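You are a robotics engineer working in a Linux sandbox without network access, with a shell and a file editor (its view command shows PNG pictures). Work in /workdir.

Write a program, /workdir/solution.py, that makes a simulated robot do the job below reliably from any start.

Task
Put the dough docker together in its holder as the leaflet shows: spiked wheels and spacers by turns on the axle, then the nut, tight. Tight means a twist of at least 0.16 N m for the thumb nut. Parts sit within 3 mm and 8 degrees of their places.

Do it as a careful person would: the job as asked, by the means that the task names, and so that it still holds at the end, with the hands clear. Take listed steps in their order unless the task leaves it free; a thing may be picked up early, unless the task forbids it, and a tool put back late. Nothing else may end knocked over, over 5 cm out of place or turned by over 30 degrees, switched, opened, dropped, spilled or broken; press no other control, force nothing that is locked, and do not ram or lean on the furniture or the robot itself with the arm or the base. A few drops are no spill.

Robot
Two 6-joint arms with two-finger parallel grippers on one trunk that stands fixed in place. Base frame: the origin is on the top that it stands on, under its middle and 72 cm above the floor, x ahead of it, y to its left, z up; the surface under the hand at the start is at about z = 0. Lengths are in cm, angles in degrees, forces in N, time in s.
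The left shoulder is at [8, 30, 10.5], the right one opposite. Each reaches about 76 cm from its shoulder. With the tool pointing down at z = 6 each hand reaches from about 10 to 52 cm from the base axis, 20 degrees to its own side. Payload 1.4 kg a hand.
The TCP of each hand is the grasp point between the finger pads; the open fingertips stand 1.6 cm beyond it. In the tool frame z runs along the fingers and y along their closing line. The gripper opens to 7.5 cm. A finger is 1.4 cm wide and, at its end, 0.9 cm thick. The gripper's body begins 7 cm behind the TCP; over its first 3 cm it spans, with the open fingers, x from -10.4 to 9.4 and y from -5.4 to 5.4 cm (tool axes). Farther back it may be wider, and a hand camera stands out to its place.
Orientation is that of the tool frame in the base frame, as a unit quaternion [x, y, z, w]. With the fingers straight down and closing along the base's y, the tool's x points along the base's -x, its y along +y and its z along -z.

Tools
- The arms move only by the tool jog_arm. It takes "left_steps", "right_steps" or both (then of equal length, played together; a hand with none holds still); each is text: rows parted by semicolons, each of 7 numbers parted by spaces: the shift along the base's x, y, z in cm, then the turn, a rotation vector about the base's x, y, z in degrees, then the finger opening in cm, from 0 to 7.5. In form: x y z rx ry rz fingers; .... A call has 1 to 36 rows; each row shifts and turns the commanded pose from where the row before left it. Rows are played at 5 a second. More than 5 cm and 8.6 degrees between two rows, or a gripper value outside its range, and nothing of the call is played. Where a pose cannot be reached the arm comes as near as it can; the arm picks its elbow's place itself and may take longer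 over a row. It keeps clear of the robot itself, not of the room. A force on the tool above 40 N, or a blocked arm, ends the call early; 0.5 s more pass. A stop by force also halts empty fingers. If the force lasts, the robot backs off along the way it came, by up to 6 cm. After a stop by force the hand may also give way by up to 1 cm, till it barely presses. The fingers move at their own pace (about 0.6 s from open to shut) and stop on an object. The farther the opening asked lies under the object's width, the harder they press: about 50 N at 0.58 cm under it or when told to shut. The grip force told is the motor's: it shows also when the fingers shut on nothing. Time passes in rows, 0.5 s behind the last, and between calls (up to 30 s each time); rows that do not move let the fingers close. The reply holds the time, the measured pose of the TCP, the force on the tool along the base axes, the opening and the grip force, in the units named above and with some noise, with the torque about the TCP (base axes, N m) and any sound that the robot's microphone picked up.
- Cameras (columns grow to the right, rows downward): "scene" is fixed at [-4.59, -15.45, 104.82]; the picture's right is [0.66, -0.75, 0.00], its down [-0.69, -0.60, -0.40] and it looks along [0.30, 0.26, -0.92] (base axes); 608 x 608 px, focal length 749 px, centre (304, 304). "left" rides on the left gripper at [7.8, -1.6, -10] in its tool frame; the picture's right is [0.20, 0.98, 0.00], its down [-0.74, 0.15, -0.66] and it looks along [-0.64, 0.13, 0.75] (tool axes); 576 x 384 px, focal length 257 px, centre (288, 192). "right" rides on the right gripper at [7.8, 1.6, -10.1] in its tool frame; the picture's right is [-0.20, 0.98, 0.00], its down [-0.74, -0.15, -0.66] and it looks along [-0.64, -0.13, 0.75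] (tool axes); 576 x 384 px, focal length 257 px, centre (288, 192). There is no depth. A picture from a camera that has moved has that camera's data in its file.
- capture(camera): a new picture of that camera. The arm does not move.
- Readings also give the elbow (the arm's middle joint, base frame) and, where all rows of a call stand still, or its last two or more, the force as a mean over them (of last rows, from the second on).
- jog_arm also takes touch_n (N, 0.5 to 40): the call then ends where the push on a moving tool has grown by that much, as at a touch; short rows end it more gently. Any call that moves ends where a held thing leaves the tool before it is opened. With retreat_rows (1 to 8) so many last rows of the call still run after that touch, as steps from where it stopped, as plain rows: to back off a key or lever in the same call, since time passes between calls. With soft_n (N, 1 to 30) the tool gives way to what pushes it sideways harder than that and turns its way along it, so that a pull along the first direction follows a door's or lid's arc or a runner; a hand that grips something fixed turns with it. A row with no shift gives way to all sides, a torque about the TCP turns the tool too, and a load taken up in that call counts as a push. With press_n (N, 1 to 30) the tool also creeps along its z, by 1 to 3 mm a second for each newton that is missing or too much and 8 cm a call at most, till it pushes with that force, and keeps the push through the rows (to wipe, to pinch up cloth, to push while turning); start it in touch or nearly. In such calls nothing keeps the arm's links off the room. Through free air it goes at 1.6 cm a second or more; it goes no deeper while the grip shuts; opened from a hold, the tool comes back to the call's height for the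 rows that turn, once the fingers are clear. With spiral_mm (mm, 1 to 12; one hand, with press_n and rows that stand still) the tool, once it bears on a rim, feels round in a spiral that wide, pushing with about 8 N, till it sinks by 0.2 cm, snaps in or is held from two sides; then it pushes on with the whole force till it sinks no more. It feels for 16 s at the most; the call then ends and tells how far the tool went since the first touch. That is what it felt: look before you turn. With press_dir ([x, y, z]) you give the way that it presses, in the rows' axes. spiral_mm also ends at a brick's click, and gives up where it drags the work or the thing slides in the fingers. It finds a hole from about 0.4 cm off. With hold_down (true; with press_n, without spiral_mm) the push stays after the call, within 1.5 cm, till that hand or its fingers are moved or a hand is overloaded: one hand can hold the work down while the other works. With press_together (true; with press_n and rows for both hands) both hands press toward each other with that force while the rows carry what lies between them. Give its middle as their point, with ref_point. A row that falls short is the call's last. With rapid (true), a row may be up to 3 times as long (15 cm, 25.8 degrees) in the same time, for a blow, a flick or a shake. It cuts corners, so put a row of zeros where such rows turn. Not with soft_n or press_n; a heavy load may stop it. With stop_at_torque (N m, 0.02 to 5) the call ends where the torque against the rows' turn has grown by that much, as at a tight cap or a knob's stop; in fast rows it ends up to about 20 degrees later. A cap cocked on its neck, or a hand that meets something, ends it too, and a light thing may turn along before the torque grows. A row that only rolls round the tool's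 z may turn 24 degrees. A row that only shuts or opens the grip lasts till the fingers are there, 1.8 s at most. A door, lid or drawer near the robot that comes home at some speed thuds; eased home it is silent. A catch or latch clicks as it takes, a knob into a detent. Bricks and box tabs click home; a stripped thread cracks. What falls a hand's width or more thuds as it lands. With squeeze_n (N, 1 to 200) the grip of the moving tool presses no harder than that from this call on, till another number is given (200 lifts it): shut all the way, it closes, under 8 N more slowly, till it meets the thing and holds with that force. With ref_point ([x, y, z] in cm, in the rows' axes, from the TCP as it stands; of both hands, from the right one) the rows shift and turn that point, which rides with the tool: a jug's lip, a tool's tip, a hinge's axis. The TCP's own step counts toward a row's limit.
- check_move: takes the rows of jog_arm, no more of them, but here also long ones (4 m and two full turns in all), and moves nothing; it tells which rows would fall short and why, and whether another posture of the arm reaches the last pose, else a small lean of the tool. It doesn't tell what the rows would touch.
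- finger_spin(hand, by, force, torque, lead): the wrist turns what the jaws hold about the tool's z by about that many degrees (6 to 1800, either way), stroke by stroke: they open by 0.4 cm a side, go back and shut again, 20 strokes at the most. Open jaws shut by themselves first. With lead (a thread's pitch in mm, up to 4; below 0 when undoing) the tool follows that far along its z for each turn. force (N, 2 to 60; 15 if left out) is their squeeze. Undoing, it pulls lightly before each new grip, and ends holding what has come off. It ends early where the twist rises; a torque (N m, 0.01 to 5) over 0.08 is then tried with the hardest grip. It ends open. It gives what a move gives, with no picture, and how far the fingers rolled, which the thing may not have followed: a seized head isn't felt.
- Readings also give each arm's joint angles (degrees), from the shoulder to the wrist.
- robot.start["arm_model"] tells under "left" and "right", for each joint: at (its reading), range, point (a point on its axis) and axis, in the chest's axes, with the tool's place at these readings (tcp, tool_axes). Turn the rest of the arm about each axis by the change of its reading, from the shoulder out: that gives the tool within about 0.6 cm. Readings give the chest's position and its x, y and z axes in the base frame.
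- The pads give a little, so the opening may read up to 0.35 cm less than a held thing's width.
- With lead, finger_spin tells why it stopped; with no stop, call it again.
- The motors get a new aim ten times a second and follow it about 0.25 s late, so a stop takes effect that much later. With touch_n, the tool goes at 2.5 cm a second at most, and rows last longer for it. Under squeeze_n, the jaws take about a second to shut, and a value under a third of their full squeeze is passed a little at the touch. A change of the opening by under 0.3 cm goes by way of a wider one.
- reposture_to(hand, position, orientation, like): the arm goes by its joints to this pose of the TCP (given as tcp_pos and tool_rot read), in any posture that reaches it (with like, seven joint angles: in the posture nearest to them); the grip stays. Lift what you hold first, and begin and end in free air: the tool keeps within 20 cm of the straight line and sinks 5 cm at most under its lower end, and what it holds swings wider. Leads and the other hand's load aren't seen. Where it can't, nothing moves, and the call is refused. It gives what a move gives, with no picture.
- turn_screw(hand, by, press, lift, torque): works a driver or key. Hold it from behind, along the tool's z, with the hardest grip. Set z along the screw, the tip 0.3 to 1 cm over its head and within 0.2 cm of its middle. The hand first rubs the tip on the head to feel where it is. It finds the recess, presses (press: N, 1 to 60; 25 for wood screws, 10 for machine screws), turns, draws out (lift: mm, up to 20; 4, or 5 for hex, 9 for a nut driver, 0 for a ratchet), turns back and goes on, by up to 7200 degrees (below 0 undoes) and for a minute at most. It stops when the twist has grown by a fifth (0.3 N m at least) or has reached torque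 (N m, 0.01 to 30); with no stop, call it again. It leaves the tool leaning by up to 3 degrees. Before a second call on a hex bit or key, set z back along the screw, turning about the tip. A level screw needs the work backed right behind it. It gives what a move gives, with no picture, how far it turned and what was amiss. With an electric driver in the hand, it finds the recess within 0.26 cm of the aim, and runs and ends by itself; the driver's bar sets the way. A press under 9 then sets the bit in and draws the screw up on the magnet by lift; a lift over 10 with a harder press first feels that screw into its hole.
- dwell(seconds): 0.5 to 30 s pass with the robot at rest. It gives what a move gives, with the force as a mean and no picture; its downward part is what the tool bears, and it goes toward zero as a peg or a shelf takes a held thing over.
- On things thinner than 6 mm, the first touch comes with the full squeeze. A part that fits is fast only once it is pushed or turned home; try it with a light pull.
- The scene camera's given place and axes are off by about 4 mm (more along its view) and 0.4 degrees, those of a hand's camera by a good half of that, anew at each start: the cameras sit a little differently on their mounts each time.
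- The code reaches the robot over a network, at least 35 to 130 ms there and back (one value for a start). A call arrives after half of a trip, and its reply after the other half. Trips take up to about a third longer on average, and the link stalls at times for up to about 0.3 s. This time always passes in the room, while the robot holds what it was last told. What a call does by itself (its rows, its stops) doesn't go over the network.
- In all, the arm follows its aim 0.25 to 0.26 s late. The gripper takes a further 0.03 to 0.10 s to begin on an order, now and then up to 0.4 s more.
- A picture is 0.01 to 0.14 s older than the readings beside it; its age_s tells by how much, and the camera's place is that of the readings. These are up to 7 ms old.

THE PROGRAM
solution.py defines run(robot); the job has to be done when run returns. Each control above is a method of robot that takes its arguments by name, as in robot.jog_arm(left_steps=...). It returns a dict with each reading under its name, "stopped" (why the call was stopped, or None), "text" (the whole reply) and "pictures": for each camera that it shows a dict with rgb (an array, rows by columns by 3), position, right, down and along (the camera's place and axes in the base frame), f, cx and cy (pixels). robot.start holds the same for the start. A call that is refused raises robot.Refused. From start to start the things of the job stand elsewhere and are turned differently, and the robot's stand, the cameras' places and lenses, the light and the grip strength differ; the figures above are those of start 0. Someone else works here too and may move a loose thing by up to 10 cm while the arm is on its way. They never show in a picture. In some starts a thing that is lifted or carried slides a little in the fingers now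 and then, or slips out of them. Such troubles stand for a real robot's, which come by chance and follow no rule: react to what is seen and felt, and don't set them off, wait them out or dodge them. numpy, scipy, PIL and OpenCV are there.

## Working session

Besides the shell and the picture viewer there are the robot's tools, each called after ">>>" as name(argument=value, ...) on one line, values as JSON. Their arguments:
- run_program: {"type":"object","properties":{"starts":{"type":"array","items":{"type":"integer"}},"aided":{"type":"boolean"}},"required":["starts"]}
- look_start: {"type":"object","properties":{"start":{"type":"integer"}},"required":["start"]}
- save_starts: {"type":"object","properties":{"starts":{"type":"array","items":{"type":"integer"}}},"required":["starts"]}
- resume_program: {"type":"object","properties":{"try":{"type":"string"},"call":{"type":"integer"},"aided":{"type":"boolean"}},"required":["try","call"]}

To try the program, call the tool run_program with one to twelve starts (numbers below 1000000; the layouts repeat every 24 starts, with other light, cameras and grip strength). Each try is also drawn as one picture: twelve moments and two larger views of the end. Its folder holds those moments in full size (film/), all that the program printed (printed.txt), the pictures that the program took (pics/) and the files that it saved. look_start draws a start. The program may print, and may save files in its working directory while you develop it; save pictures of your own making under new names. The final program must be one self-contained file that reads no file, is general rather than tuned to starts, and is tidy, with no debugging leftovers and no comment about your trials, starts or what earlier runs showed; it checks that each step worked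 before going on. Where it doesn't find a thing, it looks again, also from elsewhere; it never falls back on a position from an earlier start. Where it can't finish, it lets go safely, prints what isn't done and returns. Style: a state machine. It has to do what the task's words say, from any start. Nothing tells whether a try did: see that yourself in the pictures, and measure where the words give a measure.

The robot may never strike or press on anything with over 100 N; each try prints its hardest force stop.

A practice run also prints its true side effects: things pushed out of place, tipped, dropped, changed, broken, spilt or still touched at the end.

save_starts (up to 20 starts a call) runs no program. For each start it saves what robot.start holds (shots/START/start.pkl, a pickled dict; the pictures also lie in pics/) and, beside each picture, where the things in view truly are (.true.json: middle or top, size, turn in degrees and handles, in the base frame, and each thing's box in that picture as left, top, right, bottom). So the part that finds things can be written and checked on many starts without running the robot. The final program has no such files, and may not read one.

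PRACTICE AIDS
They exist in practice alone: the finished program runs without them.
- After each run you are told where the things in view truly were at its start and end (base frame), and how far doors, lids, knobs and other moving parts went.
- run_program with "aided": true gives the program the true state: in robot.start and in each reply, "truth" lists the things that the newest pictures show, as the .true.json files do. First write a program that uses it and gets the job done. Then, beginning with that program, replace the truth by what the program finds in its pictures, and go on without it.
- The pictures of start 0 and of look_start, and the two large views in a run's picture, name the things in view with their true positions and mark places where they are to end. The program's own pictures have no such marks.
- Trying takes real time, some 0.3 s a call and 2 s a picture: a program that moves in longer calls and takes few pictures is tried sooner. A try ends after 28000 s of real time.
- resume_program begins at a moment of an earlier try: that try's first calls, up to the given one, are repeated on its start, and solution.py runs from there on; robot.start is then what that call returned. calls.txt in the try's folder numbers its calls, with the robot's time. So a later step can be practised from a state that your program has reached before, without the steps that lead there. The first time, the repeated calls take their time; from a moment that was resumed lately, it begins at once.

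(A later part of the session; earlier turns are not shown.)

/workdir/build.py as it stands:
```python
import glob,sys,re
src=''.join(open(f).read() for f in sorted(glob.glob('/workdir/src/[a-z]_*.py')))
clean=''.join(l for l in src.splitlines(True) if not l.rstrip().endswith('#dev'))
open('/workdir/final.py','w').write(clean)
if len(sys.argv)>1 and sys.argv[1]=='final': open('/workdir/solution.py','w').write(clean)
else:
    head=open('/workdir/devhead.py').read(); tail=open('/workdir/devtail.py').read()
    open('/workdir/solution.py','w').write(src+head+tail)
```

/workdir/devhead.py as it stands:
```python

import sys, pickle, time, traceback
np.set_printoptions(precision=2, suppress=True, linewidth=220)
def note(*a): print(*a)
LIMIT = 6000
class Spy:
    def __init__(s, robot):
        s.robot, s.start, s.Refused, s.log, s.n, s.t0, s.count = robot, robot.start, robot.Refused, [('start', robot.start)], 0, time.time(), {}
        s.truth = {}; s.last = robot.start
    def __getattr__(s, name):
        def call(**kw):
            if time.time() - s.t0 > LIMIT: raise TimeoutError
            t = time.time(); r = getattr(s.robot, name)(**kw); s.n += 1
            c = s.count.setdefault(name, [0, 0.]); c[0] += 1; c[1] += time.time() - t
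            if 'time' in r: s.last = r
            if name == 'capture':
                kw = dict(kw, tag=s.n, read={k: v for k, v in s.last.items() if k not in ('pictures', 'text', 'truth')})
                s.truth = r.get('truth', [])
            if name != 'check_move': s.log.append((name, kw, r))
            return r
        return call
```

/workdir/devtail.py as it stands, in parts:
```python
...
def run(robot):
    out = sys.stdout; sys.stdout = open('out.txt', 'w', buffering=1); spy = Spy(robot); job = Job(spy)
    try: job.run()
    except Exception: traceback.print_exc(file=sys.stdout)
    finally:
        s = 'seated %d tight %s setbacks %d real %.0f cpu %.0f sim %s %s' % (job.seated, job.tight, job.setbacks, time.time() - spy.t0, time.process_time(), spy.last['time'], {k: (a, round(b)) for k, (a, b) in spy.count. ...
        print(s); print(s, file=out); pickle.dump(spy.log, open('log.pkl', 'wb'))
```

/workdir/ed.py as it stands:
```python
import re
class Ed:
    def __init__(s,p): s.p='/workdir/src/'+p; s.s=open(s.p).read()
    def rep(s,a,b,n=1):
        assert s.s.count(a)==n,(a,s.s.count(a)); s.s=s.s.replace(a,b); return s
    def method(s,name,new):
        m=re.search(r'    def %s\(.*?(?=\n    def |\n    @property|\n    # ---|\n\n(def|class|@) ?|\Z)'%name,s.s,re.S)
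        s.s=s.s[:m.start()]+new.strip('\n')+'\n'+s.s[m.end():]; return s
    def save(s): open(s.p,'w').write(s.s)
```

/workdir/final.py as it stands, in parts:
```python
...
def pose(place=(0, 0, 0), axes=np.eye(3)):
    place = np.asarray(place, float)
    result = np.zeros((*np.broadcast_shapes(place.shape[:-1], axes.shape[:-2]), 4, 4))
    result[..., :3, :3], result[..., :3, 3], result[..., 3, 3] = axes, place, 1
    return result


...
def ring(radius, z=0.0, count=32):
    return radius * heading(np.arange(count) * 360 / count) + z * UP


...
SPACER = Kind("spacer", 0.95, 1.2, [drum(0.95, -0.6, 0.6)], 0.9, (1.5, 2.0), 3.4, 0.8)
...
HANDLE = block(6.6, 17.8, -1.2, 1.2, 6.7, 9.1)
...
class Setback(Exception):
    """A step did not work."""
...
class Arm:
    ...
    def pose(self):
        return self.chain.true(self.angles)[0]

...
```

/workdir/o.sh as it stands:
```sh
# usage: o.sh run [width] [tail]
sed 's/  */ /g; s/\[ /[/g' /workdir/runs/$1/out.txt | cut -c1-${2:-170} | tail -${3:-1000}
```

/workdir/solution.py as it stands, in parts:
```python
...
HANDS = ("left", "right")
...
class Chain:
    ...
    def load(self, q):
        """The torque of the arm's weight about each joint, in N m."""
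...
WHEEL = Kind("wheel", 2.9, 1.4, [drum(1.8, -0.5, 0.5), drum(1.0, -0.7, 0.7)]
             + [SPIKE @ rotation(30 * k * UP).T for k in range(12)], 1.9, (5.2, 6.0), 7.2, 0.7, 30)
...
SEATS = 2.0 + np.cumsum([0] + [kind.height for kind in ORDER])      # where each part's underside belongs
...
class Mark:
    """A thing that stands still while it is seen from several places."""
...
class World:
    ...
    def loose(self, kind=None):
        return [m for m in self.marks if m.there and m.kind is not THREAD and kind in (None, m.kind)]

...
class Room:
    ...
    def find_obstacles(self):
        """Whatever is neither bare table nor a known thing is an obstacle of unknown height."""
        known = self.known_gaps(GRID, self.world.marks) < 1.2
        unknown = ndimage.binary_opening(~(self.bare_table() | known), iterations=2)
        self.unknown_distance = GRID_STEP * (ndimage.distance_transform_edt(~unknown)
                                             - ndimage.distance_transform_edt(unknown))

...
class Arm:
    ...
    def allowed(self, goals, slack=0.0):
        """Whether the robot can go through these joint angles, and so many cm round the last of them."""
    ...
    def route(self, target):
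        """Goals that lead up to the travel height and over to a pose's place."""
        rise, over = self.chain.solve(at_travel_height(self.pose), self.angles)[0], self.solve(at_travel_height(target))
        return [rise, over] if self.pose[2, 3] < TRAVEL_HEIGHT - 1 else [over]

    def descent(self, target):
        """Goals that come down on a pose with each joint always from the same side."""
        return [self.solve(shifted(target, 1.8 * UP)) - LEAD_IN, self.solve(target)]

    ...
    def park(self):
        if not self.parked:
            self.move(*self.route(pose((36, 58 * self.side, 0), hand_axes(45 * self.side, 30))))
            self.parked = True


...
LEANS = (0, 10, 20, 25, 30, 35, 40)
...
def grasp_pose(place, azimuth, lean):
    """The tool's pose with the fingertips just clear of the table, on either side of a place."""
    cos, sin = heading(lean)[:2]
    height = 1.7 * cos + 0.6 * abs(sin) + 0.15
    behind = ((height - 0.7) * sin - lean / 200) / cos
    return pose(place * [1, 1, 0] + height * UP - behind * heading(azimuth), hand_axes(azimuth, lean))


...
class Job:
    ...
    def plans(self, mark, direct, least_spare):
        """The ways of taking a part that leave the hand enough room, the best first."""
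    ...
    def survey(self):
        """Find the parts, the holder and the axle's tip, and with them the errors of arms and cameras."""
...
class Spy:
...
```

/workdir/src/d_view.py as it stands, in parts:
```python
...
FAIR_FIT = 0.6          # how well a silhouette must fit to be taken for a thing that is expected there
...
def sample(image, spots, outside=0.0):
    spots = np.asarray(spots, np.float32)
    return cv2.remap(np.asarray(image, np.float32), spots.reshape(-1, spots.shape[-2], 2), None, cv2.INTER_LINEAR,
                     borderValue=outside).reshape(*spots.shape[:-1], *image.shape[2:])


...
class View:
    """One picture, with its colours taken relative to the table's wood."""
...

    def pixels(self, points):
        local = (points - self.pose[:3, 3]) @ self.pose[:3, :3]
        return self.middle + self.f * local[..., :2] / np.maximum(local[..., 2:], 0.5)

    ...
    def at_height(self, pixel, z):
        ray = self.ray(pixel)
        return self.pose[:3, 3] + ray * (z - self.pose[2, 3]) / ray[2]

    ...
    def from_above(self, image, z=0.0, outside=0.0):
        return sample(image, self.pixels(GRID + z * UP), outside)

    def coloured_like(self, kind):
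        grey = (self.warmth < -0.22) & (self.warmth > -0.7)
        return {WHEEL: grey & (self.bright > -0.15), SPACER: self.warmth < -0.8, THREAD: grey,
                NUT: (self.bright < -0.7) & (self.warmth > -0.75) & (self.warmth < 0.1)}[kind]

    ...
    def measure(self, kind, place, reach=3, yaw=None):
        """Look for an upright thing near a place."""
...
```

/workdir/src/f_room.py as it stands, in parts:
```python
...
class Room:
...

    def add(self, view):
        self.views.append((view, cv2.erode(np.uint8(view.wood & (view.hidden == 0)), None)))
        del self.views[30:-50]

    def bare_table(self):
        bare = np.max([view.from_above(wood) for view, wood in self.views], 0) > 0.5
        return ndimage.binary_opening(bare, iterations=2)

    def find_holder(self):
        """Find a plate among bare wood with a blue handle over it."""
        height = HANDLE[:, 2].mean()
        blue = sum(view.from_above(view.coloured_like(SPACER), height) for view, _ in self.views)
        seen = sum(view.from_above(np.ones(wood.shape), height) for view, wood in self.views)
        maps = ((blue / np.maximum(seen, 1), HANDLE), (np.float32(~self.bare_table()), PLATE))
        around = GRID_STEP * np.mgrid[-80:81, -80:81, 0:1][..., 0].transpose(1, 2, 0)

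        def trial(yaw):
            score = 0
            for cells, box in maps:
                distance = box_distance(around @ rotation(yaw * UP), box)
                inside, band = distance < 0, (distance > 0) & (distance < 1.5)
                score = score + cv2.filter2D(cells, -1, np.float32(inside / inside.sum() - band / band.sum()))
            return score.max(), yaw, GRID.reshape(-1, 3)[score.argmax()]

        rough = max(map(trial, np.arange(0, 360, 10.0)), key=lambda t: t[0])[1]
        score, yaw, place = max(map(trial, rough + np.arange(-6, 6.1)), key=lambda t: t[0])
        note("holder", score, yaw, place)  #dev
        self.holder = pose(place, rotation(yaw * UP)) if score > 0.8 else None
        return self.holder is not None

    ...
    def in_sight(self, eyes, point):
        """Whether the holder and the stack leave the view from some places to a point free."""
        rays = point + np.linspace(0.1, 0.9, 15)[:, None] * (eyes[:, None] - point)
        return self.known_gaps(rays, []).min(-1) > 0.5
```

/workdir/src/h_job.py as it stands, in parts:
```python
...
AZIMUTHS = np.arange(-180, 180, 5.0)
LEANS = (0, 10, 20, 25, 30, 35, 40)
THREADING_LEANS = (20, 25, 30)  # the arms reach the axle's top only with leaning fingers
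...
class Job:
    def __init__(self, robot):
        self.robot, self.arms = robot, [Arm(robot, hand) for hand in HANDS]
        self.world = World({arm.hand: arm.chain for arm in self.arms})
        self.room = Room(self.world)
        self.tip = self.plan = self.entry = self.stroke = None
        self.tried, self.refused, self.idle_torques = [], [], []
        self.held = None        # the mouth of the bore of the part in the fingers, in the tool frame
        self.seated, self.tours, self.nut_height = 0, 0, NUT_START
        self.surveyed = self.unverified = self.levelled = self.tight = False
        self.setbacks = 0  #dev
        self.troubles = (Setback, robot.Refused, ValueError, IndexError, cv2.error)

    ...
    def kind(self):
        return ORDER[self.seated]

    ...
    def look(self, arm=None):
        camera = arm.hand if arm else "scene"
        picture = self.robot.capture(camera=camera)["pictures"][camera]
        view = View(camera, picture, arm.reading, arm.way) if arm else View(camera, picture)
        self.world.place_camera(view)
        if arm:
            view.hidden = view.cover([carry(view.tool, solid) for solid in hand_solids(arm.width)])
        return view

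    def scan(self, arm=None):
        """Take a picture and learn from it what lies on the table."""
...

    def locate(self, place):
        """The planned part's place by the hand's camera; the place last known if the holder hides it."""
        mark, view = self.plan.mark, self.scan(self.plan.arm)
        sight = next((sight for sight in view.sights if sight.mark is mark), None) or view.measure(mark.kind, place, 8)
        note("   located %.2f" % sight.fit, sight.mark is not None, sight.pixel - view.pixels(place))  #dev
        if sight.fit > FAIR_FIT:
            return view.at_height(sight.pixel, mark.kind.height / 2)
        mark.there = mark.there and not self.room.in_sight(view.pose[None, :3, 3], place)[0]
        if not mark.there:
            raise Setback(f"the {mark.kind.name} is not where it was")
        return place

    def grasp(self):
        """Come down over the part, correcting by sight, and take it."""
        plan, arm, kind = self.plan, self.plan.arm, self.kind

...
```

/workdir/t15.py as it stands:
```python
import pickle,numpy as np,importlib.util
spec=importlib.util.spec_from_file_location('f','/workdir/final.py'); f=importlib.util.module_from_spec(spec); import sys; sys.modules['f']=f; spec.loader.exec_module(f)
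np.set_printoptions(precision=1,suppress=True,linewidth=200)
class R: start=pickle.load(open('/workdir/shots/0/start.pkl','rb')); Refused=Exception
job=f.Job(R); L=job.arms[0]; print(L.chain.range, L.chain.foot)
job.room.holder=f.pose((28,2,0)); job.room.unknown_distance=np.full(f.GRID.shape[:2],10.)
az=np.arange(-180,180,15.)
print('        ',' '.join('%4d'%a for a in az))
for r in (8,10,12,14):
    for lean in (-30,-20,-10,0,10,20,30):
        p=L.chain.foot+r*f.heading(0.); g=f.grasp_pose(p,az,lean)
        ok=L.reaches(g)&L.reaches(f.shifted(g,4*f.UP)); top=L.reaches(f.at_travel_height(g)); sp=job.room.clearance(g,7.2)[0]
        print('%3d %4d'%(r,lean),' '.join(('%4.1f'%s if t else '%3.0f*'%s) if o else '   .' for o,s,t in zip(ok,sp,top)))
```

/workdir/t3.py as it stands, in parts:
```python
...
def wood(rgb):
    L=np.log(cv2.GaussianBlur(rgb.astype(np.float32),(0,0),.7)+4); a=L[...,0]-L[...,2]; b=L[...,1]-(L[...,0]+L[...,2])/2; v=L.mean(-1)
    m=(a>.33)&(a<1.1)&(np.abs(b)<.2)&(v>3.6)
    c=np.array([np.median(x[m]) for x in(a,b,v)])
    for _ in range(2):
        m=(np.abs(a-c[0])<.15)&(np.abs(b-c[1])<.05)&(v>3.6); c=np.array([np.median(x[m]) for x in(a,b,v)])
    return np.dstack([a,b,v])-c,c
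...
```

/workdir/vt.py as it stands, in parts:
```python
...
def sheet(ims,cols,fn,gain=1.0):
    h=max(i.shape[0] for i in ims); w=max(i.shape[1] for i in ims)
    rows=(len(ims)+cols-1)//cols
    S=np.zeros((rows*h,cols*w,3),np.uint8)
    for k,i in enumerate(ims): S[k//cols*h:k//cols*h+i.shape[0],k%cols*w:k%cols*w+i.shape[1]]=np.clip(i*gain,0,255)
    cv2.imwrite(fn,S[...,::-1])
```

```bash
cd /workdir; sed -i 's/top=L.reaches(f.at_travel_height(g))/top=L.reaches(f.shifted(g,19.5*f.UP))/' t15.py; python t15.py
```

```text
[[-148.  173.]
 [ -88.  118.]
 [   2.  175.]
 [ -88.   88.]
 [   2.  178.]
 [-118.  118.]] [ 6. 30.  0.]
         -180 -165 -150 -135 -120 -105  -90  -75  -60  -45  -30  -15    0   15   30   45   60   75   90  105  120  135  150  165
  8  -30    .    .    .  -5*  -5*  -4*  -3*  -2*  -1*  -1*  -1*  -1*  -0*  -1*  -1*  -1*  -1*  -2*  -3*  -4*  -5*  -5*    .    .
  8  -20    .    .    .  -5*  -5*  -4*  -3*  -2*  -2*  -2*  -2*  -2*  -2*  -2*  -2*  -2*  -2*  -2*  -3*  -4*  -5*  -5*    .    .
  8  -10    .    .    .  -5*  -5*  -4*  -4*  -3*  -2*  -3*  -3*  -3*  -3*  -3*  -3*  -3*  -2*  -3*  -4*  -4*  -5*  -5*    .    .
  8    0    .    .    .  -6*  -5*  -4*  -4*  -4*  -3*  -3*  -4*  -4*  -4*  -4*  -4*  -3*  -3*  -4*  -4*  -4*  -5*  -6*    .    .
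  8   10    .    .    .    .  -5*  -4*  -4*  -4*  -4*  -2*  -4*  -5*  -5*  -5*  -4*  -2*  -4*  -4*  -4*  -4*  -5*    .    .    .
  8   20    .    .    .    .    .    .  -4*  -4*  -5*  -4*  -3*  -4*  -4*  -4*  -3*  -4*  -5*  -4*  -4*    .    .    .    .    .
  8   30    .    .    .    .    .    .    .    .  -5*  -5*  -4*  -4*  -5*  -4*  -4*  -5*  -5*    .    .    .    .    .    .    .
 10  -30    .    .  -6*  -5*  -3*  -2*  -1*   0*   0*  -0*  -0*   1*   1*   1*  -0*  -0*   0*   0*  -1*  -2*  -3*  -5*  -6*    .
 10  -20    .    .  -6*  -5*  -3*  -2*  -2*  -0*  -0*  -1*  -1*  -1*  -1*  -1*  -1*  -1*  -0*  -0*  -2*  -2*  -3*  -5*  -6*    .
 10  -10    .    .  -6*  -5*  -3*  -2*  -2*  -1*  -0*  -2*  -3*  -3*  -3*  -3*  -3*  -2*  -0*  -1*  -2*  -2*  -3*  -5*  -6*    .
 10    0    .    .    .  -5*  -3*  -2*  -2*  -2*  -1*  -2*  -4*  -4*  -4*  -4*  -4*  -2*  -1*  -2*  -2*  -2*  -3*  -5*    .    .
 10   10    .    .    .    .  -3*  -2*  -2*  -2*  -2*  -1*  -4*  -5*  -5*  -5*  -4*  -1*  -2*  -2*  -2*  -2*  -3*    .    .    .
 10   20    .    .    .    .    .    .  -2*  -2*  -3*  -2*  -3*  -5*  -6*  -5*  -3*  -2*  -3*  -2*  -2*    .    .    .    .    .
 10   30    .    .    .    .    .    .    .  -2*  -3*  -3*  -3*  -4*  -5*  -4*  -3*  -3*  -3*  -2*    .    .    .    .    .    .
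 12  -30    .    .  -6*  -3*  -1*  -0*   1*   2*   2*   2*   2*   2*   2*   2*   2*   2*   2*   2*   1*  -0*  -1*  -3*  -6*    .
 12  -20    .    .  -5*  -3*  -1*  -0*   0*   1*   2*   0*  -0*   0*   1*   0*  -0*   0*   2*   1*   0*  -0*  -1*  -3*  -5*  -6*
 12  -10    .    .    .  -3*  -1*  -0*   0*   1*   2*  -0*  -2*  -2*  -2*  -2*  -2*  -0*   2*   1*   0*  -0*  -1*  -3*    .    .
 12    0    .    .    .    .  -1*  -0*   0*   0*   1*  -0*  -3*  -4*  -3*  -4*  -3*  -0*   1*   0*   0*  -0*  -1*  -3*    .    .
 12   10    .    .    .    .  -1*  -0*   0*  -0*  -0*  -0*  -3*  -5*  -5*  -5*  -3*  -0*  -0*  -0*   0*  -0*  -1*    .    .    .
 12   20    .    .    .    .    .  -0*   0*  -0*  -1*  -0*  -3*  -6*  -6*  -6*  -3*  -0*  -1*  -0*   0*  -0*    .    .    .    .
 12   30    .    .    .    .    .    .    .  -0*  -1*  -1*  -3* -5.6 -5.8 -5.6  -3*  -1*  -1*  -0*   0*    .    .    .    .    .
 14  -30    .  -5*  -4*  -2*   0*   1*   2*   2*   2*   2*   2*   2*   2*   2*   2*   2*   2*   2*   2*   1*   0*  -2*  -4*  -5*
 14  -20    .    .  -4*  -2*   0*   2*   2*   2*   2*   2*   2*   2*   2*   2*   2*   2*   2*   2*   2*   2*   0*  -2*  -4*    .
 14  -10    .    .    .  -2*   0*   2*   2*   2*   2*   1*   0*  -0*   0*  -0*   0*   1*   2*   2*   2*   2*   0*  -2*    .    .
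 14    0    .    .    .    .   0*   2*   2*   2*   2*   1*  -1*  -2*  -2*  -2*  -1*   1*   2*   2*   2*   2*   0*    .    .    .
 14   10    .    .    .    .    .   2*   2*   2*   2*   1*  -2*  -4*  -3*  -4*  -2*   1*   2*   2*   2*   2*   1*    .    .    .
 14   20    .    .    .    .    .   2*   2*   2*   1*   1*  -2*  -5*  -5*  -5*  -2*   1*   1*   2*   2*   2*    .    .    .    .
 14   30    .    .    .    .    .    .   2*   2*   1*   1*  -2* -5.2 -5.8 -5.2  -2*   1*   1*   2*   2*    .    .    .    .    .
```

```bash
cd /workdir; cat vt.py | head -30; ls runs/031_start27/pics | tail -12; sh o.sh 031_start27 170 1000 | tac | awk '/DROP/{n++} n>=1{print; exit} {print}' | tac | grep -v "^ \[" | head -40
```

```text
import numpy as np, pickle, json, cv2
from scipy.spatial.transform import Rotation as Rot
from scipy.optimize import least_squares
np.set_printoptions(precision=2,suppress=True,linewidth=200)
def camR(p): return np.array([p['right'],p['down'],p['along']]).T
def proj(p,X,R=None,t=None):
    R=camR(p) if R is None else R; t=p['position'] if t is None else t
    c=(np.asarray(X,float)-t)@R
    return c[...,:2]/c[...,2:]*p['f']+[p['cx'],p['cy']]
def caps(run):
    L=pickle.load(open(f'runs/{run}/log.pkl','rb'))
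    return [(e[1],e[2]['pictures'][e[1]['camera']]) for e in L if e[0]=='capture']
def truth(s):
    th={}
    for c in ['scene','left','right']:
        for t in json.load(open(f'shots/{s}/pics/000_{c}.true.json'))['things']: th[(t['name'],tuple(t['centre'][:2]))]=t
    return list(th.values())
def sheet(ims,cols,fn,gain=1.0):
    h=max(i.shape[0] for i in ims); w=max(i.shape[1] for i in ims)
    rows=(len(ims)+cols-1)//cols
    S=np.zeros((rows*h,cols*w,3),np.uint8)
    for k,i in enumerate(ims): S[k//cols*h:k//cols*h+i.shape[0],k%cols*w:k%cols*w+i.shape[1]]=np.clip(i*gain,0,255)
    cv2.imwrite(fn,S[...,::-1])
484_left.json
484_left.png
487_left.json
487_left.png
489_scene.json
489_scene.png
492_left.json
492_left.png
495_left.json
495_left.png
497_scene.json
497_scene.png
DROP 326 [-0.06 0.05 3.58]
thread: the left arm was stopped: dropped on purpose
== RECOVER 4
== VERIFY 4
 share 0.04
 tip fit 0.91 [0. -0.64]
== LOOK_ROUND 4
 marks [('spacer', 32, array([13.04, -9.66])), ('nut', 49, array([34.24, 0.24])), ('spacer', 26, array([11.03, -4.97])), ('wheel', 1, array([21.29, 8.92])), ('wheel', 1, 
== CHOOSE 4
plan [37.94 25.26 0.7 ] left -2.0 20 True merit 2.60 spare 1.50 seen 1
== GRASP 4
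 located 0.87 True [-0.02 -0.52]
 located 0.87 True [-0.67 0.05]
 settle [-0.04 0.15 -0.16] [0.15 0.15 0.1 ] [0.02 0.09 0.94 -0.33 0.44 0.05]
 settle [-0.06 0.12 0.01] [0.28 0.11 0.13] [0.07 0.01 0.84 -0.06 0.69 0.11]
 settle [-0.05 -0.1 -0.03] [0.25 -0.14 0.06] [0.43 -0.07 1.06 -0.32 0.96 0.4 ]
 down [0.04 0.01 0.09] [-0.02 -0.19 -0.08] [-0.9, 0.4, 3.5]
 bore fit 0.93 [0.42 0.76] 5.73
 held [-0.25 0.03 0.52] yaw 0.0 [0.05 0.1 0.08]
== THREAD 4
 entry -75.0
 tip fit 0.91 [-0.54 0.06]
 bore fit 0.95 [1.54 1. ] 5.73
 miss [-0.27 -0.16 -2.35]
 settle [-0.27 -0.16 0.15] [-0.43 -0.1 0.05] [0.53 -1.33 0.97 -0.35 0.65 0.65]
 settle [-0.03 0.09 0.06] [-0.1 -0.09 -0.18] [0.34 -1.46 1.12 -0.29 0.62 0.25]
 settle [-0.08 -0.04 0.15] [-0.24 0.02 0.15] [0.43 -1.51 0.91 -0.2 0.54 0.6 ]
 settle [0.07 -0.04 0.06] [-0.1 -0.31 0.14] [0.46 -1.44 0.96 -0.46 0.77 0.65]
 tip fit 0.91 [-0.52 -0.24]
 bore fit 0.95 [-0.7 -0.88] 5.73
 miss [-0.03 -0.06 -2.33]
 settle [-0.03 -0.06 0.17] [-0.12 0.08 -0.17] [0.51 -1.29 0.55 -0.05 0.52 0.54]
 sunk 0.54 [0.02 0.14 0.54] [3.1, -1.1, 1.6] [0.2 -1.34 1.27 -0.42 0.3 0.25]
== LOWER 4
 low 0.06760804728457259 [3.3, -2.6, 1.3]
== VERIFY 4
 share 1.00
== CHOOSE 5
plan [11.04 -4.97 0.63] left -80.0 20 True merit 2.60 spare 1.50 seen 1
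== GRASP 5
```

```bash
cd /workdir; python - <<'E'
import cv2,numpy as np,vt
ims=[cv2.imread(f'runs/031_start27/pics/{n}.png')[...,::-1] for n in ('492_left','487_left','484_left','495_left')]
vt.sheet(ims,2,'v/a.png',1.3)
E
sh o.sh 031_start27 170 1000 | tail -60 | grep -E "plan|located|grasp:" 
```

```text
plan [21.32 8.88 0.7 ] left 10.0 40 False merit 0.51 spare 0.00 seen 1
 located 0.62 True [0.24 0.2 ]
 located 0.36 False [0.64 -0.58]
grasp: the wheel is not where it was
plan [21.33 8.89 0.7 ] right 10.0 40 False merit 0.49 spare -0.00 seen 1
 located 0.46 False [-0.42 1.06]
grasp: the wheel is not where it was
plan [21.33 8.89 0.7 ] right -20.0 40 False merit 2.22 spare 1.12 seen 1
 located 0.43 False [-4.12 1.82]
grasp: the wheel is not where it was
plan [21.34 8.9 0.7 ] left -20.0 40 False merit 2.22 spare 1.12 seen 1
 located 0.66 True [-0.77 1.38]
 located 0.31 False [-4.76 -4.64]
grasp: the wheel is not where it was
plan [21.34 8.89 0.7 ] left 10.0 40 False merit 0.46 spare -0.01 seen 1
 located 0.43 False [0.42 -0.6 ]
grasp: the wheel is not where it was
```

View /workdir/v/a.png

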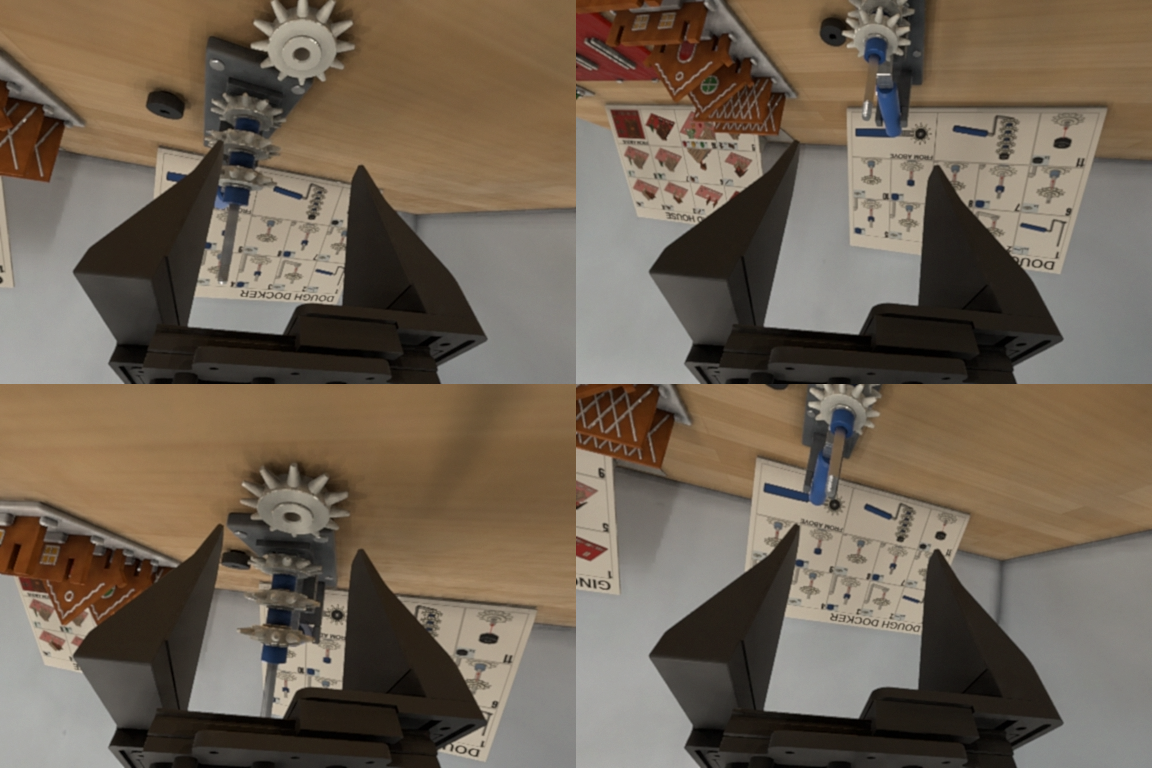

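```bash
cd /workdir; cat exp_body.py; python - <<'E'
from ed import Ed
Ed('d_view.py').rep("""    def pixels(self, points):""",'''    def drop_images(self):
        """Keep only the camera's data and what was sighted."""
        self.warmth = self.bright = self.wood = self.hidden = None

    def pixels(self, points):''').save()
Ed('f_room.py').method('add','''
    def add(self, view):
        bare = cv2.erode(np.uint8(view.wood & (view.hidden == 0)), None)
        self.views.append((view, bare, view.coloured_like(SPACER)))
        del self.views[30:-50]
''').method('bare_table','''
    def bare_table(self):
        votes = sum(view.from_above(bare) > 0.5 for view, bare, _ in self.views)
        return ndimage.binary_opening(votes > 0, iterations=2)
''').rep("""        blue = sum(view.from_above(view.coloured_like(SPACER), height) for view, _ in self.views)
        seen = sum(view.from_above(np.ones(wood.shape), height) for view, wood in self.views)
        maps = ((blue / np.maximum(seen, 1), HANDLE),""","""        votes = sum(view.from_above(blue, height) for view, _, blue in self.views)
        seen = sum(view.from_above(np.ones(blue.shape), height) for view, _, blue in self.views)
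        maps = ((votes / np.maximum(seen, 1), HANDLE),""").save()
Ed('h_job.py').rep("LEANS = (0, 10, 20, 25, 30, 35, 40)","LEANS = (-30, -15, 0, 10, 20, 25, 30, 35, 40)").rep("self.tip = self.plan = self.entry = self.stroke = None","self.view = self.tip = self.plan = self.entry = self.stroke = None").rep("""        view = View(camera, picture, arm.reading, arm.way) if arm else View(camera, picture)
""","""        if self.view:
            self.view.drop_images()
        view = self.view = View(camera, picture, arm.reading, arm.way) if arm else View(camera, picture)
""").method('locate','''
    def locate(self, place):
        """The planned part's place by the hand's camera; the place last known if it is hidden or lies askew."""
        mark, view = self.plan.mark, self.scan(self.plan.arm)
        sight = next((sight for sight in view.sights if sight.mark is mark), None) or view.measure(mark.kind, place, 8)
        note("   located %.2f" % sight.fit, sight.mark is not None, sight.pixel - view.pixels(place))  #dev
        if sight.fit > FAIR_FIT:
            return view.at_height(sight.pixel, mark.kind.height / 2)
        shows = sample(view.coloured_like(mark.kind), view.pixels(place + ring(0.7 * mark.kind.core))).mean() > 0.6
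        mark.there = mark.there and (shows or not self.room.in_sight(view.pose[None, :3, 3], place)[0])
        if not mark.there:
            raise Setback(f"the {mark.kind.name} is not where it was")
        self.plan.direct = False
        return place
''').save()
E
sed -i "s/s = 'seated %d tight/s = 'MB %d ' % (resource.getrusage(resource.RUSAGE_SELF).ru_maxrss \/\/ 1024) + 'seated %d tight/" devtail.py; sed -i 's/^import sys, pickle, time, traceback/import sys, pickle, time, traceback, resource/' devhead.py; python build.py; grep -n "MB" devtail.py | cut -c1-150; grep -n "" runs/031_start27/calls.txt | sed -n 320,345p; sh o.sh 031_start27 100 1000 | grep -n -E "^DROP|== CHOOSE 6" | head -20; head -3 runs/031_start24/calls.txt
```

```text
def run(robot):
    import re
    job = Job(robot); L, R = job.arms
    R.park(); L.park()
    az = np.arange(-180, 180, 15.)
    for A in (L, R):
      A.move(*A.route(pose((22, 15 * A.side, 0), hand_axes(-40 * A.side, 22))))
      for x, y, op in ((6.8, 14.6, 7.2), (3, 15, 7.2), (1.9, 16.1, 7.2), (7.6, -4.4, 3.4), (14.9, -20.5, 3.4)):
        print(A.hand, x, y)
        for lean in (0, 20, 30, 40, 55):
            G = grasp_pose(np.array([x, y, 0]), az, lean); ok = A.reaches(G) & A.reaches(shifted(G, 4 * UP)); line = ''
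            for g, o in zip(G, ok):
                if not o: line += '  '; continue
                A.opening = op
                q = A.chain.solve(shifted(g, np.array([20, 12, 7, 4, 2, 0.])[:, None] * UP))[0]
                try: t = robot.check_move(**A.rows(q))['text']
                except robot.Refused as e: t = str(e); line += ' R'; continue
                m = re.search(r'fall short: row ([\d, ]+)\(.*?short by ([\d.]+)', t)
                line += ' .' if not m else m.group(1)[0] + ('b' if 'body' in t else 'a' if 'other arm' in t else '?')
            print('%3d |%s|' % (lean, line))
      A.park()
19:        s = 'MB %d ' % (resource.getrusage(resource.RUSAGE_SELF).ru_maxrss // 1024) + 'seated %d tight %s setbacks %d real %.0f cpu %.0f sim %s %s'
320:320 755.8 s jog_arm
321:321 755.9 s capture
322:322 756.3 s check_move
323:323 762.0 s jog_arm
324:324 762.0 s capture
325:325 766.5 s jog_arm
326:326 768.5 s jog_arm
327:327 769.8 s jog_arm
328:328 771.8 s jog_arm
329:329 771.9 s capture
330:330 779.7 s jog_arm
331:331 779.8 s capture
332:332 787.7 s check_move
333:333 792.3 s jog_arm
334:334 792.4 s capture
335:335 796.4 s jog_arm
336:336 796.5 s capture
337:337 800.6 s jog_arm
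338:338 802.4 s jog_arm
339:339 803.6 s jog_arm
340:340 805.6 s jog_arm
341:341 805.7 s capture
342:342 806.1 s check_move
343:343 812.7 s jog_arm
344:344 812.8 s capture
345:345 817.7 s jog_arm
50:DROP 72 [-0.06 -0.06 3.7 ]
74:DROP 87 [-2.01 -0.35 5.95]
98:DROP 102 [0.13 -0.1 3.24]
182:DROP 156 [0.2 0.18 4.89]
222:DROP 184 [0.31 0.24 3.68]
266:DROP 213 [0.04 0.1 3.49]
358:DROP 273 [-0.1 0.04 3.48]
405:DROP 305 [0.51 0.31 5.63]
438:DROP 326 [-0.06 0.05 3.58]
513:== CHOOSE 6
524:== CHOOSE 6
535:== CHOOSE 6
548:== CHOOSE 6
559:== CHOOSE 6
572:== CHOOSE 6
583:== CHOOSE 6
594:== CHOOSE 6
607:== CHOOSE 6
618:== CHOOSE 6
1 4.2 s jog_arm
2 8.0 s jog_arm
3 8.1 s capture
```

```bash
cd /workdir; cat > exp_near.py <<'E'

def run(robot):
    job = Job(robot); L, R = job.arms
    job.survey(); R.park(); L.park()
    job.world.marks, keep = job.world.marks, job.world.loose()
    for m in keep: m.there = False
    job.room.find_obstacles()
    direct = {(arm, lean): False for arm in job.arms for lean in LEANS}
    for x, y in ((9.8, 20.2), (15.2, 36), (16, 30), (14, 24), (12, 40), (6, 17), (1, 20), (3.8, -6.5), (4, 8), (8, 0), (0, 10), (0, 13), (14, -28), (10, -20)):
        mark = Mark(WHEEL, np.array([x, y, 0.7])); out = None; n = 0; why = []
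        for least in (-0.1, -0.7):
            for plan in job.plans(mark, direct, least):
                grasp, plan.arm.opening = grasp_pose(mark.place, plan.azimuth, plan.lean), 7.2; n += 1
                if plan.arm.allowed(plan.arm.route(grasp) + plan.arm.descent(grasp), 0.4): out = plan; break
                why.append((plan.arm.hand[0], float(plan.azimuth), plan.lean, plan.arm.verdict[25:150]))
            if out: break
        print(x, y, n, out and (out.arm.hand, out.azimuth, out.lean, out.dev))
        for w in why[:2]: print('      ', w)
E
python build.py; cat exp_near.py >> solution.py
```

```text
(no output)
```

>>> run_program(starts=[25], aided=true)

```text
start 25: the program crashed; ended at 8 s after 3 calls; force stops 0; side effects: none; picture: runs/032_start25/film.png
truly, at the start (base frame, cm): spiked wheel middle [8.6, 8.4, 0.7], turned 52.0 degrees; spacer middle [17.4, 6.1, 0.6], turned 22.0 degrees; spiked wheel middle [28.8, 38.7, 0.7], turned -46.0 degrees; spacer middle [12.6, -8.9, 0.6], turned -123.0 degrees; spiked wheel middle [32.5, 17.5, 0.7], turned -76.0 degrees; spacer middle [35.3, -3.6, 0.6], turned 121.0 degrees; spiked wheel middle [21.8, 17.1, 0.7], turned 110.0 degrees; spacer middle [41.6, -9.0, 0.6], turned -88.0 degrees; spiked wheel middle [42.1, 18.2, 0.7], turned 170.0 degrees; thumb nut middle [41.0, -3.5, 0.9], turned -79.0 degrees; window gable middle [38.5, -20.0, 5.7], turned -90.0 degrees; roof panel middle [43.0, -20.0, 4.9], turned -90.0 degrees; door gable middle [34.0, -20.0, 5.7], turned -90.0 degrees; roof panel middle [47.5, -20.0, 4.9], turned -90.0 degrees; large panel holder middle [36.3, -20.0, 1.0], turned -90.0 degrees; gingerbread wall middle [29.5, -20.0, 3.3], turned -90.0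 degrees
truly, at the end (base frame, cm): spiked wheel middle [8.6, 8.4, 0.7], turned 52.0 degrees; spacer middle [17.4, 6.1, 0.6], turned 22.0 degrees; spiked wheel middle [28.8, 38.7, 0.7], turned -46.0 degrees; spacer middle [12.6, -8.9, 0.6], turned -123.0 degrees; spiked wheel middle [32.5, 17.5, 0.7], turned -76.0 degrees; spacer middle [35.3, -3.6, 0.6], turned 121.0 degrees; spiked wheel middle [21.8, 17.1, 0.7], turned 110.0 degrees; spacer middle [41.6, -9.0, 0.6], turned -88.0 degrees; spiked wheel middle [42.1, 18.2, 0.7], turned 170.0 degrees; thumb nut middle [41.0, -3.5, 0.9], turned -79.0 degrees; gingerbread man middle [41.7, -66.0, 3.7], turned -90.0 degrees; gingerbread fence middle [36.5, -66.0, 2.5], turned -90.0 degrees; gingerbread chimney middle [29.0, -65.5, 2.0], turned -90.0 degrees; forked tree half middle [46.9, -66.0, 4.3], turned -90.0 degrees; small figure holder middle [41.7, -69.9, 1.0], turned -90.0 degrees; leaflet middle [62.9, -45.0, 13.3], turned -90.0 degrees
Traceback (most recent call last):
  File "solution.py", line 1393, in run
    job.survey(); R.park(); L.park()
    ~~~~~~~~~~^^
  File "solution.py", line 1033, in survey
    self.scan()
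    ~~~~~~~~~^^
  File "solution.py", line 923, in scan
    view = self.look(arm)
  File "solution.py", line 1374, in look
    v = _look(self, arm); spy = self.robot; v.n = spy.n; spy.log[-1][1].update(way=v.way, reading=v.q, pose=v.pose, tool=v.tool, held=self.held, tip=None if self.tip is None else self.tip.place, seated=self.seated, holder=self.room.holder)
                                                         ~~~~~~~^^^^
TypeError: 'function' object is not subscriptable
```

```bash
cd /workdir; sed -i 's/    job = Job(robot); L, R = job.arms/    job = Job(Spy(robot)); L, R = job.arms; out0 = sys.stdout; sys.stdout = open("out.txt", "w")/; s/    keep = job.world.loose()//; s/    for m in keep: m.there = False/    sys.stdout = out0\n    for m in keep: m.there = False/' exp_near.py; python build.py; cat exp_near.py >> solution.py
```

```text
(no output)
```

>>> run_program(starts=[25], aided=true)

```text
start 25: the program ran to its end; ended at 135 s after 128 calls; force stops 0; side effects: none; picture: runs/033_start25/film.png
truly, at the start (base frame, cm): spiked wheel middle [8.6, 8.4, 0.7], turned 52.0 degrees; spacer middle [17.4, 6.1, 0.6], turned 22.0 degrees; spiked wheel middle [28.8, 38.7, 0.7], turned -46.0 degrees; spacer middle [12.6, -8.9, 0.6], turned -123.0 degrees; spiked wheel middle [32.5, 17.5, 0.7], turned -76.0 degrees; spacer middle [35.3, -3.6, 0.6], turned 121.0 degrees; spiked wheel middle [21.8, 17.1, 0.7], turned 110.0 degrees; spacer middle [41.6, -9.0, 0.6], turned -88.0 degrees; spiked wheel middle [42.1, 18.2, 0.7], turned 170.0 degrees; thumb nut middle [41.0, -3.5, 0.9], turned -79.0 degrees; window gable middle [38.5, -20.0, 5.7], turned -90.0 degrees; roof panel middle [43.0, -20.0, 4.9], turned -90.0 degrees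; door gable middle [34.0, -20.0, 5.7], turned -90.0 degrees; roof panel middle [47.5, -20.0, 4.9], turned -90.0 degrees; large panel holder middle [36.3, -20.0, 1.0], turned -90.0 degrees; gingerbread wall middle [29.5, -20.0, 3.3], turned -90.0 degrees
truly, at the end (base frame, cm): spiked wheel middle [8.6, 8.4, 0.7], turned 52.0 degrees; spacer middle [17.4, 6.1, 0.6], turned 22.0 degrees; spiked wheel middle [28.8, 38.7, 0.7], turned -46.0 degrees; spacer middle [12.6, -8.9, 0.6], turned -123.0 degrees; spiked wheel middle [32.5, 17.5, 0.7], turned -76.0 degrees; spacer middle [35.3, -3.6, 0.6], turned 121.0 degrees; spiked wheel middle [21.8, 17.1, 0.7], turned 110.0 degrees; spacer middle [41.6, -9.0, 0.6], turned -88.0 degrees; spiked wheel middle [42.1, 18.2, 0.7], turned 170.0 degrees; thumb nut middle [41.0, -3.5, 0.9], turned -79.0 degrees; gingerbread man middle [41.7, -66.0, 3.7], turned -90.0 degrees; gingerbread fence middle [36.5, -66.0, 2.5], turned -90.0 degrees; gingerbread chimney middle [29.0, -65.5, 2.0], turned -90.0 degrees; forked tree half middle [46.9, -66.0, 4.3], turned -90.0 degrees; small figure holder middle [41.7, -69.9, 1.0], turned -90.0 degrees; iced cake board middle [33.0, -45.0, 0.9], turned -90.0 degrees
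's body; short by 0.6 cm and 1.0 degrees; no clea")
       ('r', 135.0, 35, "rt: row 21, 22, 23, 24, 25, 26, 27, 28 (row 21: the arm would meet the robot's body; short by 0.9 cm and 1.0 degrees; no clea")
12 40 1 ('left', np.float64(0.0), -30, 'merit 2.14 spare 1.32 seen 1')
6 17 4 ('right', np.float64(105.0), 40, 'merit 1.91 spare 0.81 seen 1')
       ('r', 105.0, 25, "rt: row 21, 22, 23, 24, 25, 26, 27 (row 21: the arm would meet the robot's body; short by 0.9 cm and 1.0 degrees; no clear po")
       ('r', 105.0, 30, "rt: row 20, 22, 23, 24, 25 (row 20: the arm would meet the robot's body; short by 0.5 cm and 0.0 degrees; another posture of ")
1 20 7 None
       ('r', 75.0, 30, "rt: row 20, 21, 22, 23, 24, 25, 26, 27, 28 (row 20: the arm would meet the robot's body; short by 3.4 cm and 1.0 degrees; no ")
       ('r', 90.0, 35, "rt: row 19, 20, 21, 22, 23, 24, 25, 26, 27 (row 19: the arm would meet the robot's body; short by 3.6 cm and 0.0 degrees; no ")
3.8 -6.5 3 ('right', np.float64(135.0), 40, 'merit 1.05 spare 0.18 seen 1')
       ('r', 120.0, 40, "rt: row 20, 21, 22, 23, 24, 25, 26, 27 (row 20: the arm would meet the robot's body; short by 1.2 cm and 2.0 degrees; no clea")
       ('r', 105.0, 40, "rt: row 19, 20, 21, 22, 23, 24, 25, 26 (row 19: the arm would meet the robot's body; short by 1.5 cm and 2.0 degrees; no clea")
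4 8 2 ('left', np.float64(-135.0), 40, 'merit 2.20 spare 1.10 seen 1')
       ('l', -120.0, 35, "t: row 20, 21, 22, 23, 24, 25, 26, 27 (row 20: the arm would meet the robot's body; short by 0.3 cm and 0.0 degrees; no clear")
8 0 1 ('right', np.float64(-180.0), 40, 'merit 2.14 spare 1.04 seen 1')
0 10 1 ('left', np.float64(-90.0), 25, 'merit 1.02 spare 0.31 seen 1')
0 13 10 ('left', np.float64(-180.0), 25, 'merit 2.00 spare 1.50 seen 1')
       ('l', -180.0, 30, "t: row 21, 22, 23 (row 21: the arm would meet the robot's body; short by 0.4 cm and 0.0 degrees; another posture of the arm r")
       ('l', -180.0, 35, "t: row 20, 21, 22, 23, 24 (row 20: the arm would meet the robot's body; short by 0.7 cm and 1.0 degrees; no clear posture rea")
14 -28 0 None
10 -20 25 ('right', np.float64(45.0), -30, 'merit -1.72 spare -0.49 seen 1')
       ('l', -120.0, 35, "t: row 21, 22, 23, 24, 25, 26, 27, 28, 29 (row 21: the arm would meet the robot's body; short by 2.4 cm and 0.0 degrees; no c")
       ('l', -120.0, 40, "t: row 19, 20, 21, 22, 23, 24, 25, 26, 27 (row 19: the arm would meet the robot's body; short by 2.2 cm and 0.0 degrees; no c")
```

```bash
cd /workdir; grep -v "^   " runs/033_start25/printed.txt | cut -c1-150
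```

```text
9.8 20.2 8 ('right', np.float64(-15.0), -30, 'merit 0.81 spare 0.10 seen 1')
15.2 36 1 ('left', np.float64(30.0), -30, 'merit 2.60 spare 1.50 seen 1')
16 30 3 ('left', np.float64(15.0), -30, 'merit 1.60 spare 0.50 seen 1')
14 24 3 ('left', np.float64(-30.0), -30, 'merit 1.47 spare 0.37 seen 1')
12 40 1 ('left', np.float64(0.0), -30, 'merit 2.14 spare 1.32 seen 1')
6 17 4 ('right', np.float64(105.0), 40, 'merit 1.91 spare 0.81 seen 1')
1 20 7 None
3.8 -6.5 3 ('right', np.float64(135.0), 40, 'merit 1.05 spare 0.18 seen 1')
4 8 2 ('left', np.float64(-135.0), 40, 'merit 2.20 spare 1.10 seen 1')
8 0 1 ('right', np.float64(-180.0), 40, 'merit 2.14 spare 1.04 seen 1')
0 10 1 ('left', np.float64(-90.0), 25, 'merit 1.02 spare 0.31 seen 1')
0 13 10 ('left', np.float64(-180.0), 25, 'merit 2.00 spare 1.50 seen 1')
14 -28 0 None
10 -20 25 ('right', np.float64(45.0), -30, 'merit -1.72 spare -0.49 seen 1')
```

>>> save_starts(starts=[24,25,27])

```text
shots/24: start.pkl, pics/000_scene.true.json, pics/000_right.true.json, pics/000_left.true.json
shots/25: start.pkl, pics/000_scene.true.json, pics/000_right.true.json, pics/000_left.true.json
shots/27: start.pkl, pics/000_scene.true.json, pics/000_right.true.json, pics/000_left.true.json
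```

```bash
cd /workdir; cat > exp_resume.py <<'E'

def run(robot):
    out = sys.stdout; sys.stdout = open('out.txt', 'w', buffering=1); spy = Spy(robot)
    old = pickle.load(open('/workdir/shots/%d/start.pkl' % NUMBER, 'rb'))
    now = robot.dwell(seconds=0.5)
    spy.start = dict(old, **{k: v for k, v in now.items() if k != 'pictures'})
    spy.start['pictures'] = {h: robot.capture(camera=h)['pictures'][h] for h in HANDS}
    job = Job(spy); job.seated = SEATED; job.room.stack_top = SEATS[SEATED]
    for a in job.arms: a.adrift = True
    try: job.run()
    except Exception: traceback.print_exc(file=sys.stdout)
    s = 'MB %d seated %d tight %s setbacks %d' % (resource.getrusage(resource.RUSAGE_SELF).ru_maxrss // 1024, job.seated, job.tight, job.setbacks)
    print(s); print(s, file=out); pickle.dump(spy.log, open('log.pkl', 'wb'))
E
python build.py; echo "NUMBER, SEATED = 27, 6" >> solution.py; cat exp_resume.py >> solution.py; sed -n 385,400p runs/031_start27/calls.txt; sh o.sh 031_start27 100 1000 | sed -n 505,530p
```

```text
385 916.1 s check_move
386 923.0 s jog_arm
387 923.0 s capture
388 927.0 s jog_arm
389 929.6 s jog_arm
390 929.7 s capture
391 937.6 s jog_arm
392 937.7 s capture
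393 943.6 s check_move
394 950.3 s jog_arm
395 950.4 s capture
396 954.9 s jog_arm
397 954.9 s capture
398 958.3 s jog_arm
399 961.1 s jog_arm
400 961.2 s capture
 settle [0.02 0.17 0.24] [-0.21 -0.23 0.21] [0.29 -1.3 0.94 -0.39 0.65 0.55]
 settle [-0.03 -0. 0.05] [-0. 0.06 -0.25] [0.38 -1.1 0.81 -0.27 0.53 0.33]
 sunk 0.74 [-0.14 -0.07 0.74] [0.6, -0.9, -0.5] [0.51 -1.38 1.29 -0.62 0.28 0.39]
== LOWER 5
 low 0.07059816066227143 [4.8, -3.4, 3.0]
== VERIFY 5
 [376 left [([28.0, 7.1, 9.2], 0)] ['ODD', [('spiked wheel', [21.4, 8.6, 0.9], 11)]] ]
 share 0.91
== CHOOSE 6
plan [21.29 8.92 0.7 ] left 10.0 40 False merit 0.56 spare 0.02 seen 1
== GRASP 6
 [379 left [] ['ODD', [('spiked wheel', [21.4, 8.6, 0.9], 11)]] ]
 located 0.46 False [-1.06 1.36]
grasp: the wheel is not where it was
== RECOVER 6
 [382 left [] ['ODD', [('spiked wheel', [21.4, 8.6, 0.9], 11)]] ]
== LOOK_ROUND 6
 [384 scene [] ['ODD', [('spiked wheel', [21.4, 8.6, 0.9], 11)]] ]
 marks [('spacer', 38, array([13.05, -9.66])), ('nut', 54, array([34.25, 0.25])), ('wheel', 0, array
== CHOOSE 6
plan [21.29 8.91 0.7 ] right 10.0 40 False merit 0.56 spare 0.02 seen 1
== GRASP 6
 [387 right [] ['ODD', [('spiked wheel', [21.4, 8.6, 0.9], 11)]] ]
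 located 0.44 False [0.24 0.76]
grasp: the wheel is not where it was
== RECOVER 6
```

>>> resume_program(try="031_start27", call=384, aided=true)

```text
start 27: the program ran to its end; ended at 1668 s after 334 calls; force stops 0; side effects: none; picture: runs/035_start27/film.png
truly, at the start (base frame, cm): spiked wheel middle [9.6, 9.6, 0.7], turned 144.0 degrees; spacer middle [14.7, 1.5, 0.6], turned 106.0 degrees; spiked wheel middle [22.9, 26.5, 0.7], turned 96.0 degrees; spacer middle [13.1, -9.9, 0.6], turned 148.0 degrees; spiked wheel middle [31.9, 18.4, 0.7], turned -92.0 degrees; spacer middle [25.8, -5.5, 0.6], turned 30.0 degrees; spiked wheel middle [36.9, 31.7, 0.7], turned -161.0 degrees; spacer middle [20.5, -0.2, 0.6], turned -116.0 degrees; spiked wheel middle [40.0, 21.4, 0.7], turned 173.0 degrees; thumb nut middle [34.3, 0.0, 0.9], turned -151.0 degrees; window gable middle [38.5, -20.0, 5.7], turned -90.0 degrees; roof panel middle [43.0, -20.0, 4.9], turned -90.0 degrees; door gable middle [34.0, -20.0, 5.7], turned -90.0 degrees; roof panel middle [47.5, -20.0, 4.9], turned -90.0 degrees; large panel holder middle [36.3, -20.0, 1.0], turned -90.0 degrees; gingerbread wall middle [29.5, -20.0, 3.3], turned -90.0 degrees
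truly, at the end (base frame, cm): spiked wheel middle [28.0, 7.0, 2.7], turned 87.0 degrees; spacer middle [28.1, 7.0, 9.2], turned 110.0 degrees; spiked wheel middle [28.0, 7.0, 11.6], turned 100.0 degrees; spacer middle [28.0, 7.0, 10.3], turned 155.0 degrees; spiked wheel middle [31.4, 15.2, 0.7], turned 178.0 degrees; spiked wheel middle [28.0, 7.0, 5.3], turned 121.0 degrees; spiked wheel middle [28.0, 7.0, 7.9], turned 161.0 degrees; thumb nut middle [28.1, 7.0, 14.8], turned -109.0 degrees; gingerbread man middle [41.7, -66.0, 3.7], turned -90.0 degrees; gingerbread fence middle [36.5, -66.0, 2.5], turned -90.0 degrees; gingerbread chimney middle [29.0, -65.5, 2.0], turned -90.0 degrees; forked tree half middle [46.9, -66.0, 4.3], turned -90.0 degrees; iced cake board middle [33.0, -45.0, 0.9], turned -90.0 degrees; small figure holder middle [41.7, -69.9, 1.0], turned -90.0 degrees; leaflet middle [62.9, -45.0, 13.3], turned -90.0 degrees; door gable middle [34.0, -20.0, 5.7], turned -90.0 degrees
MB 264 seated 9 tight True setbacks 0
```

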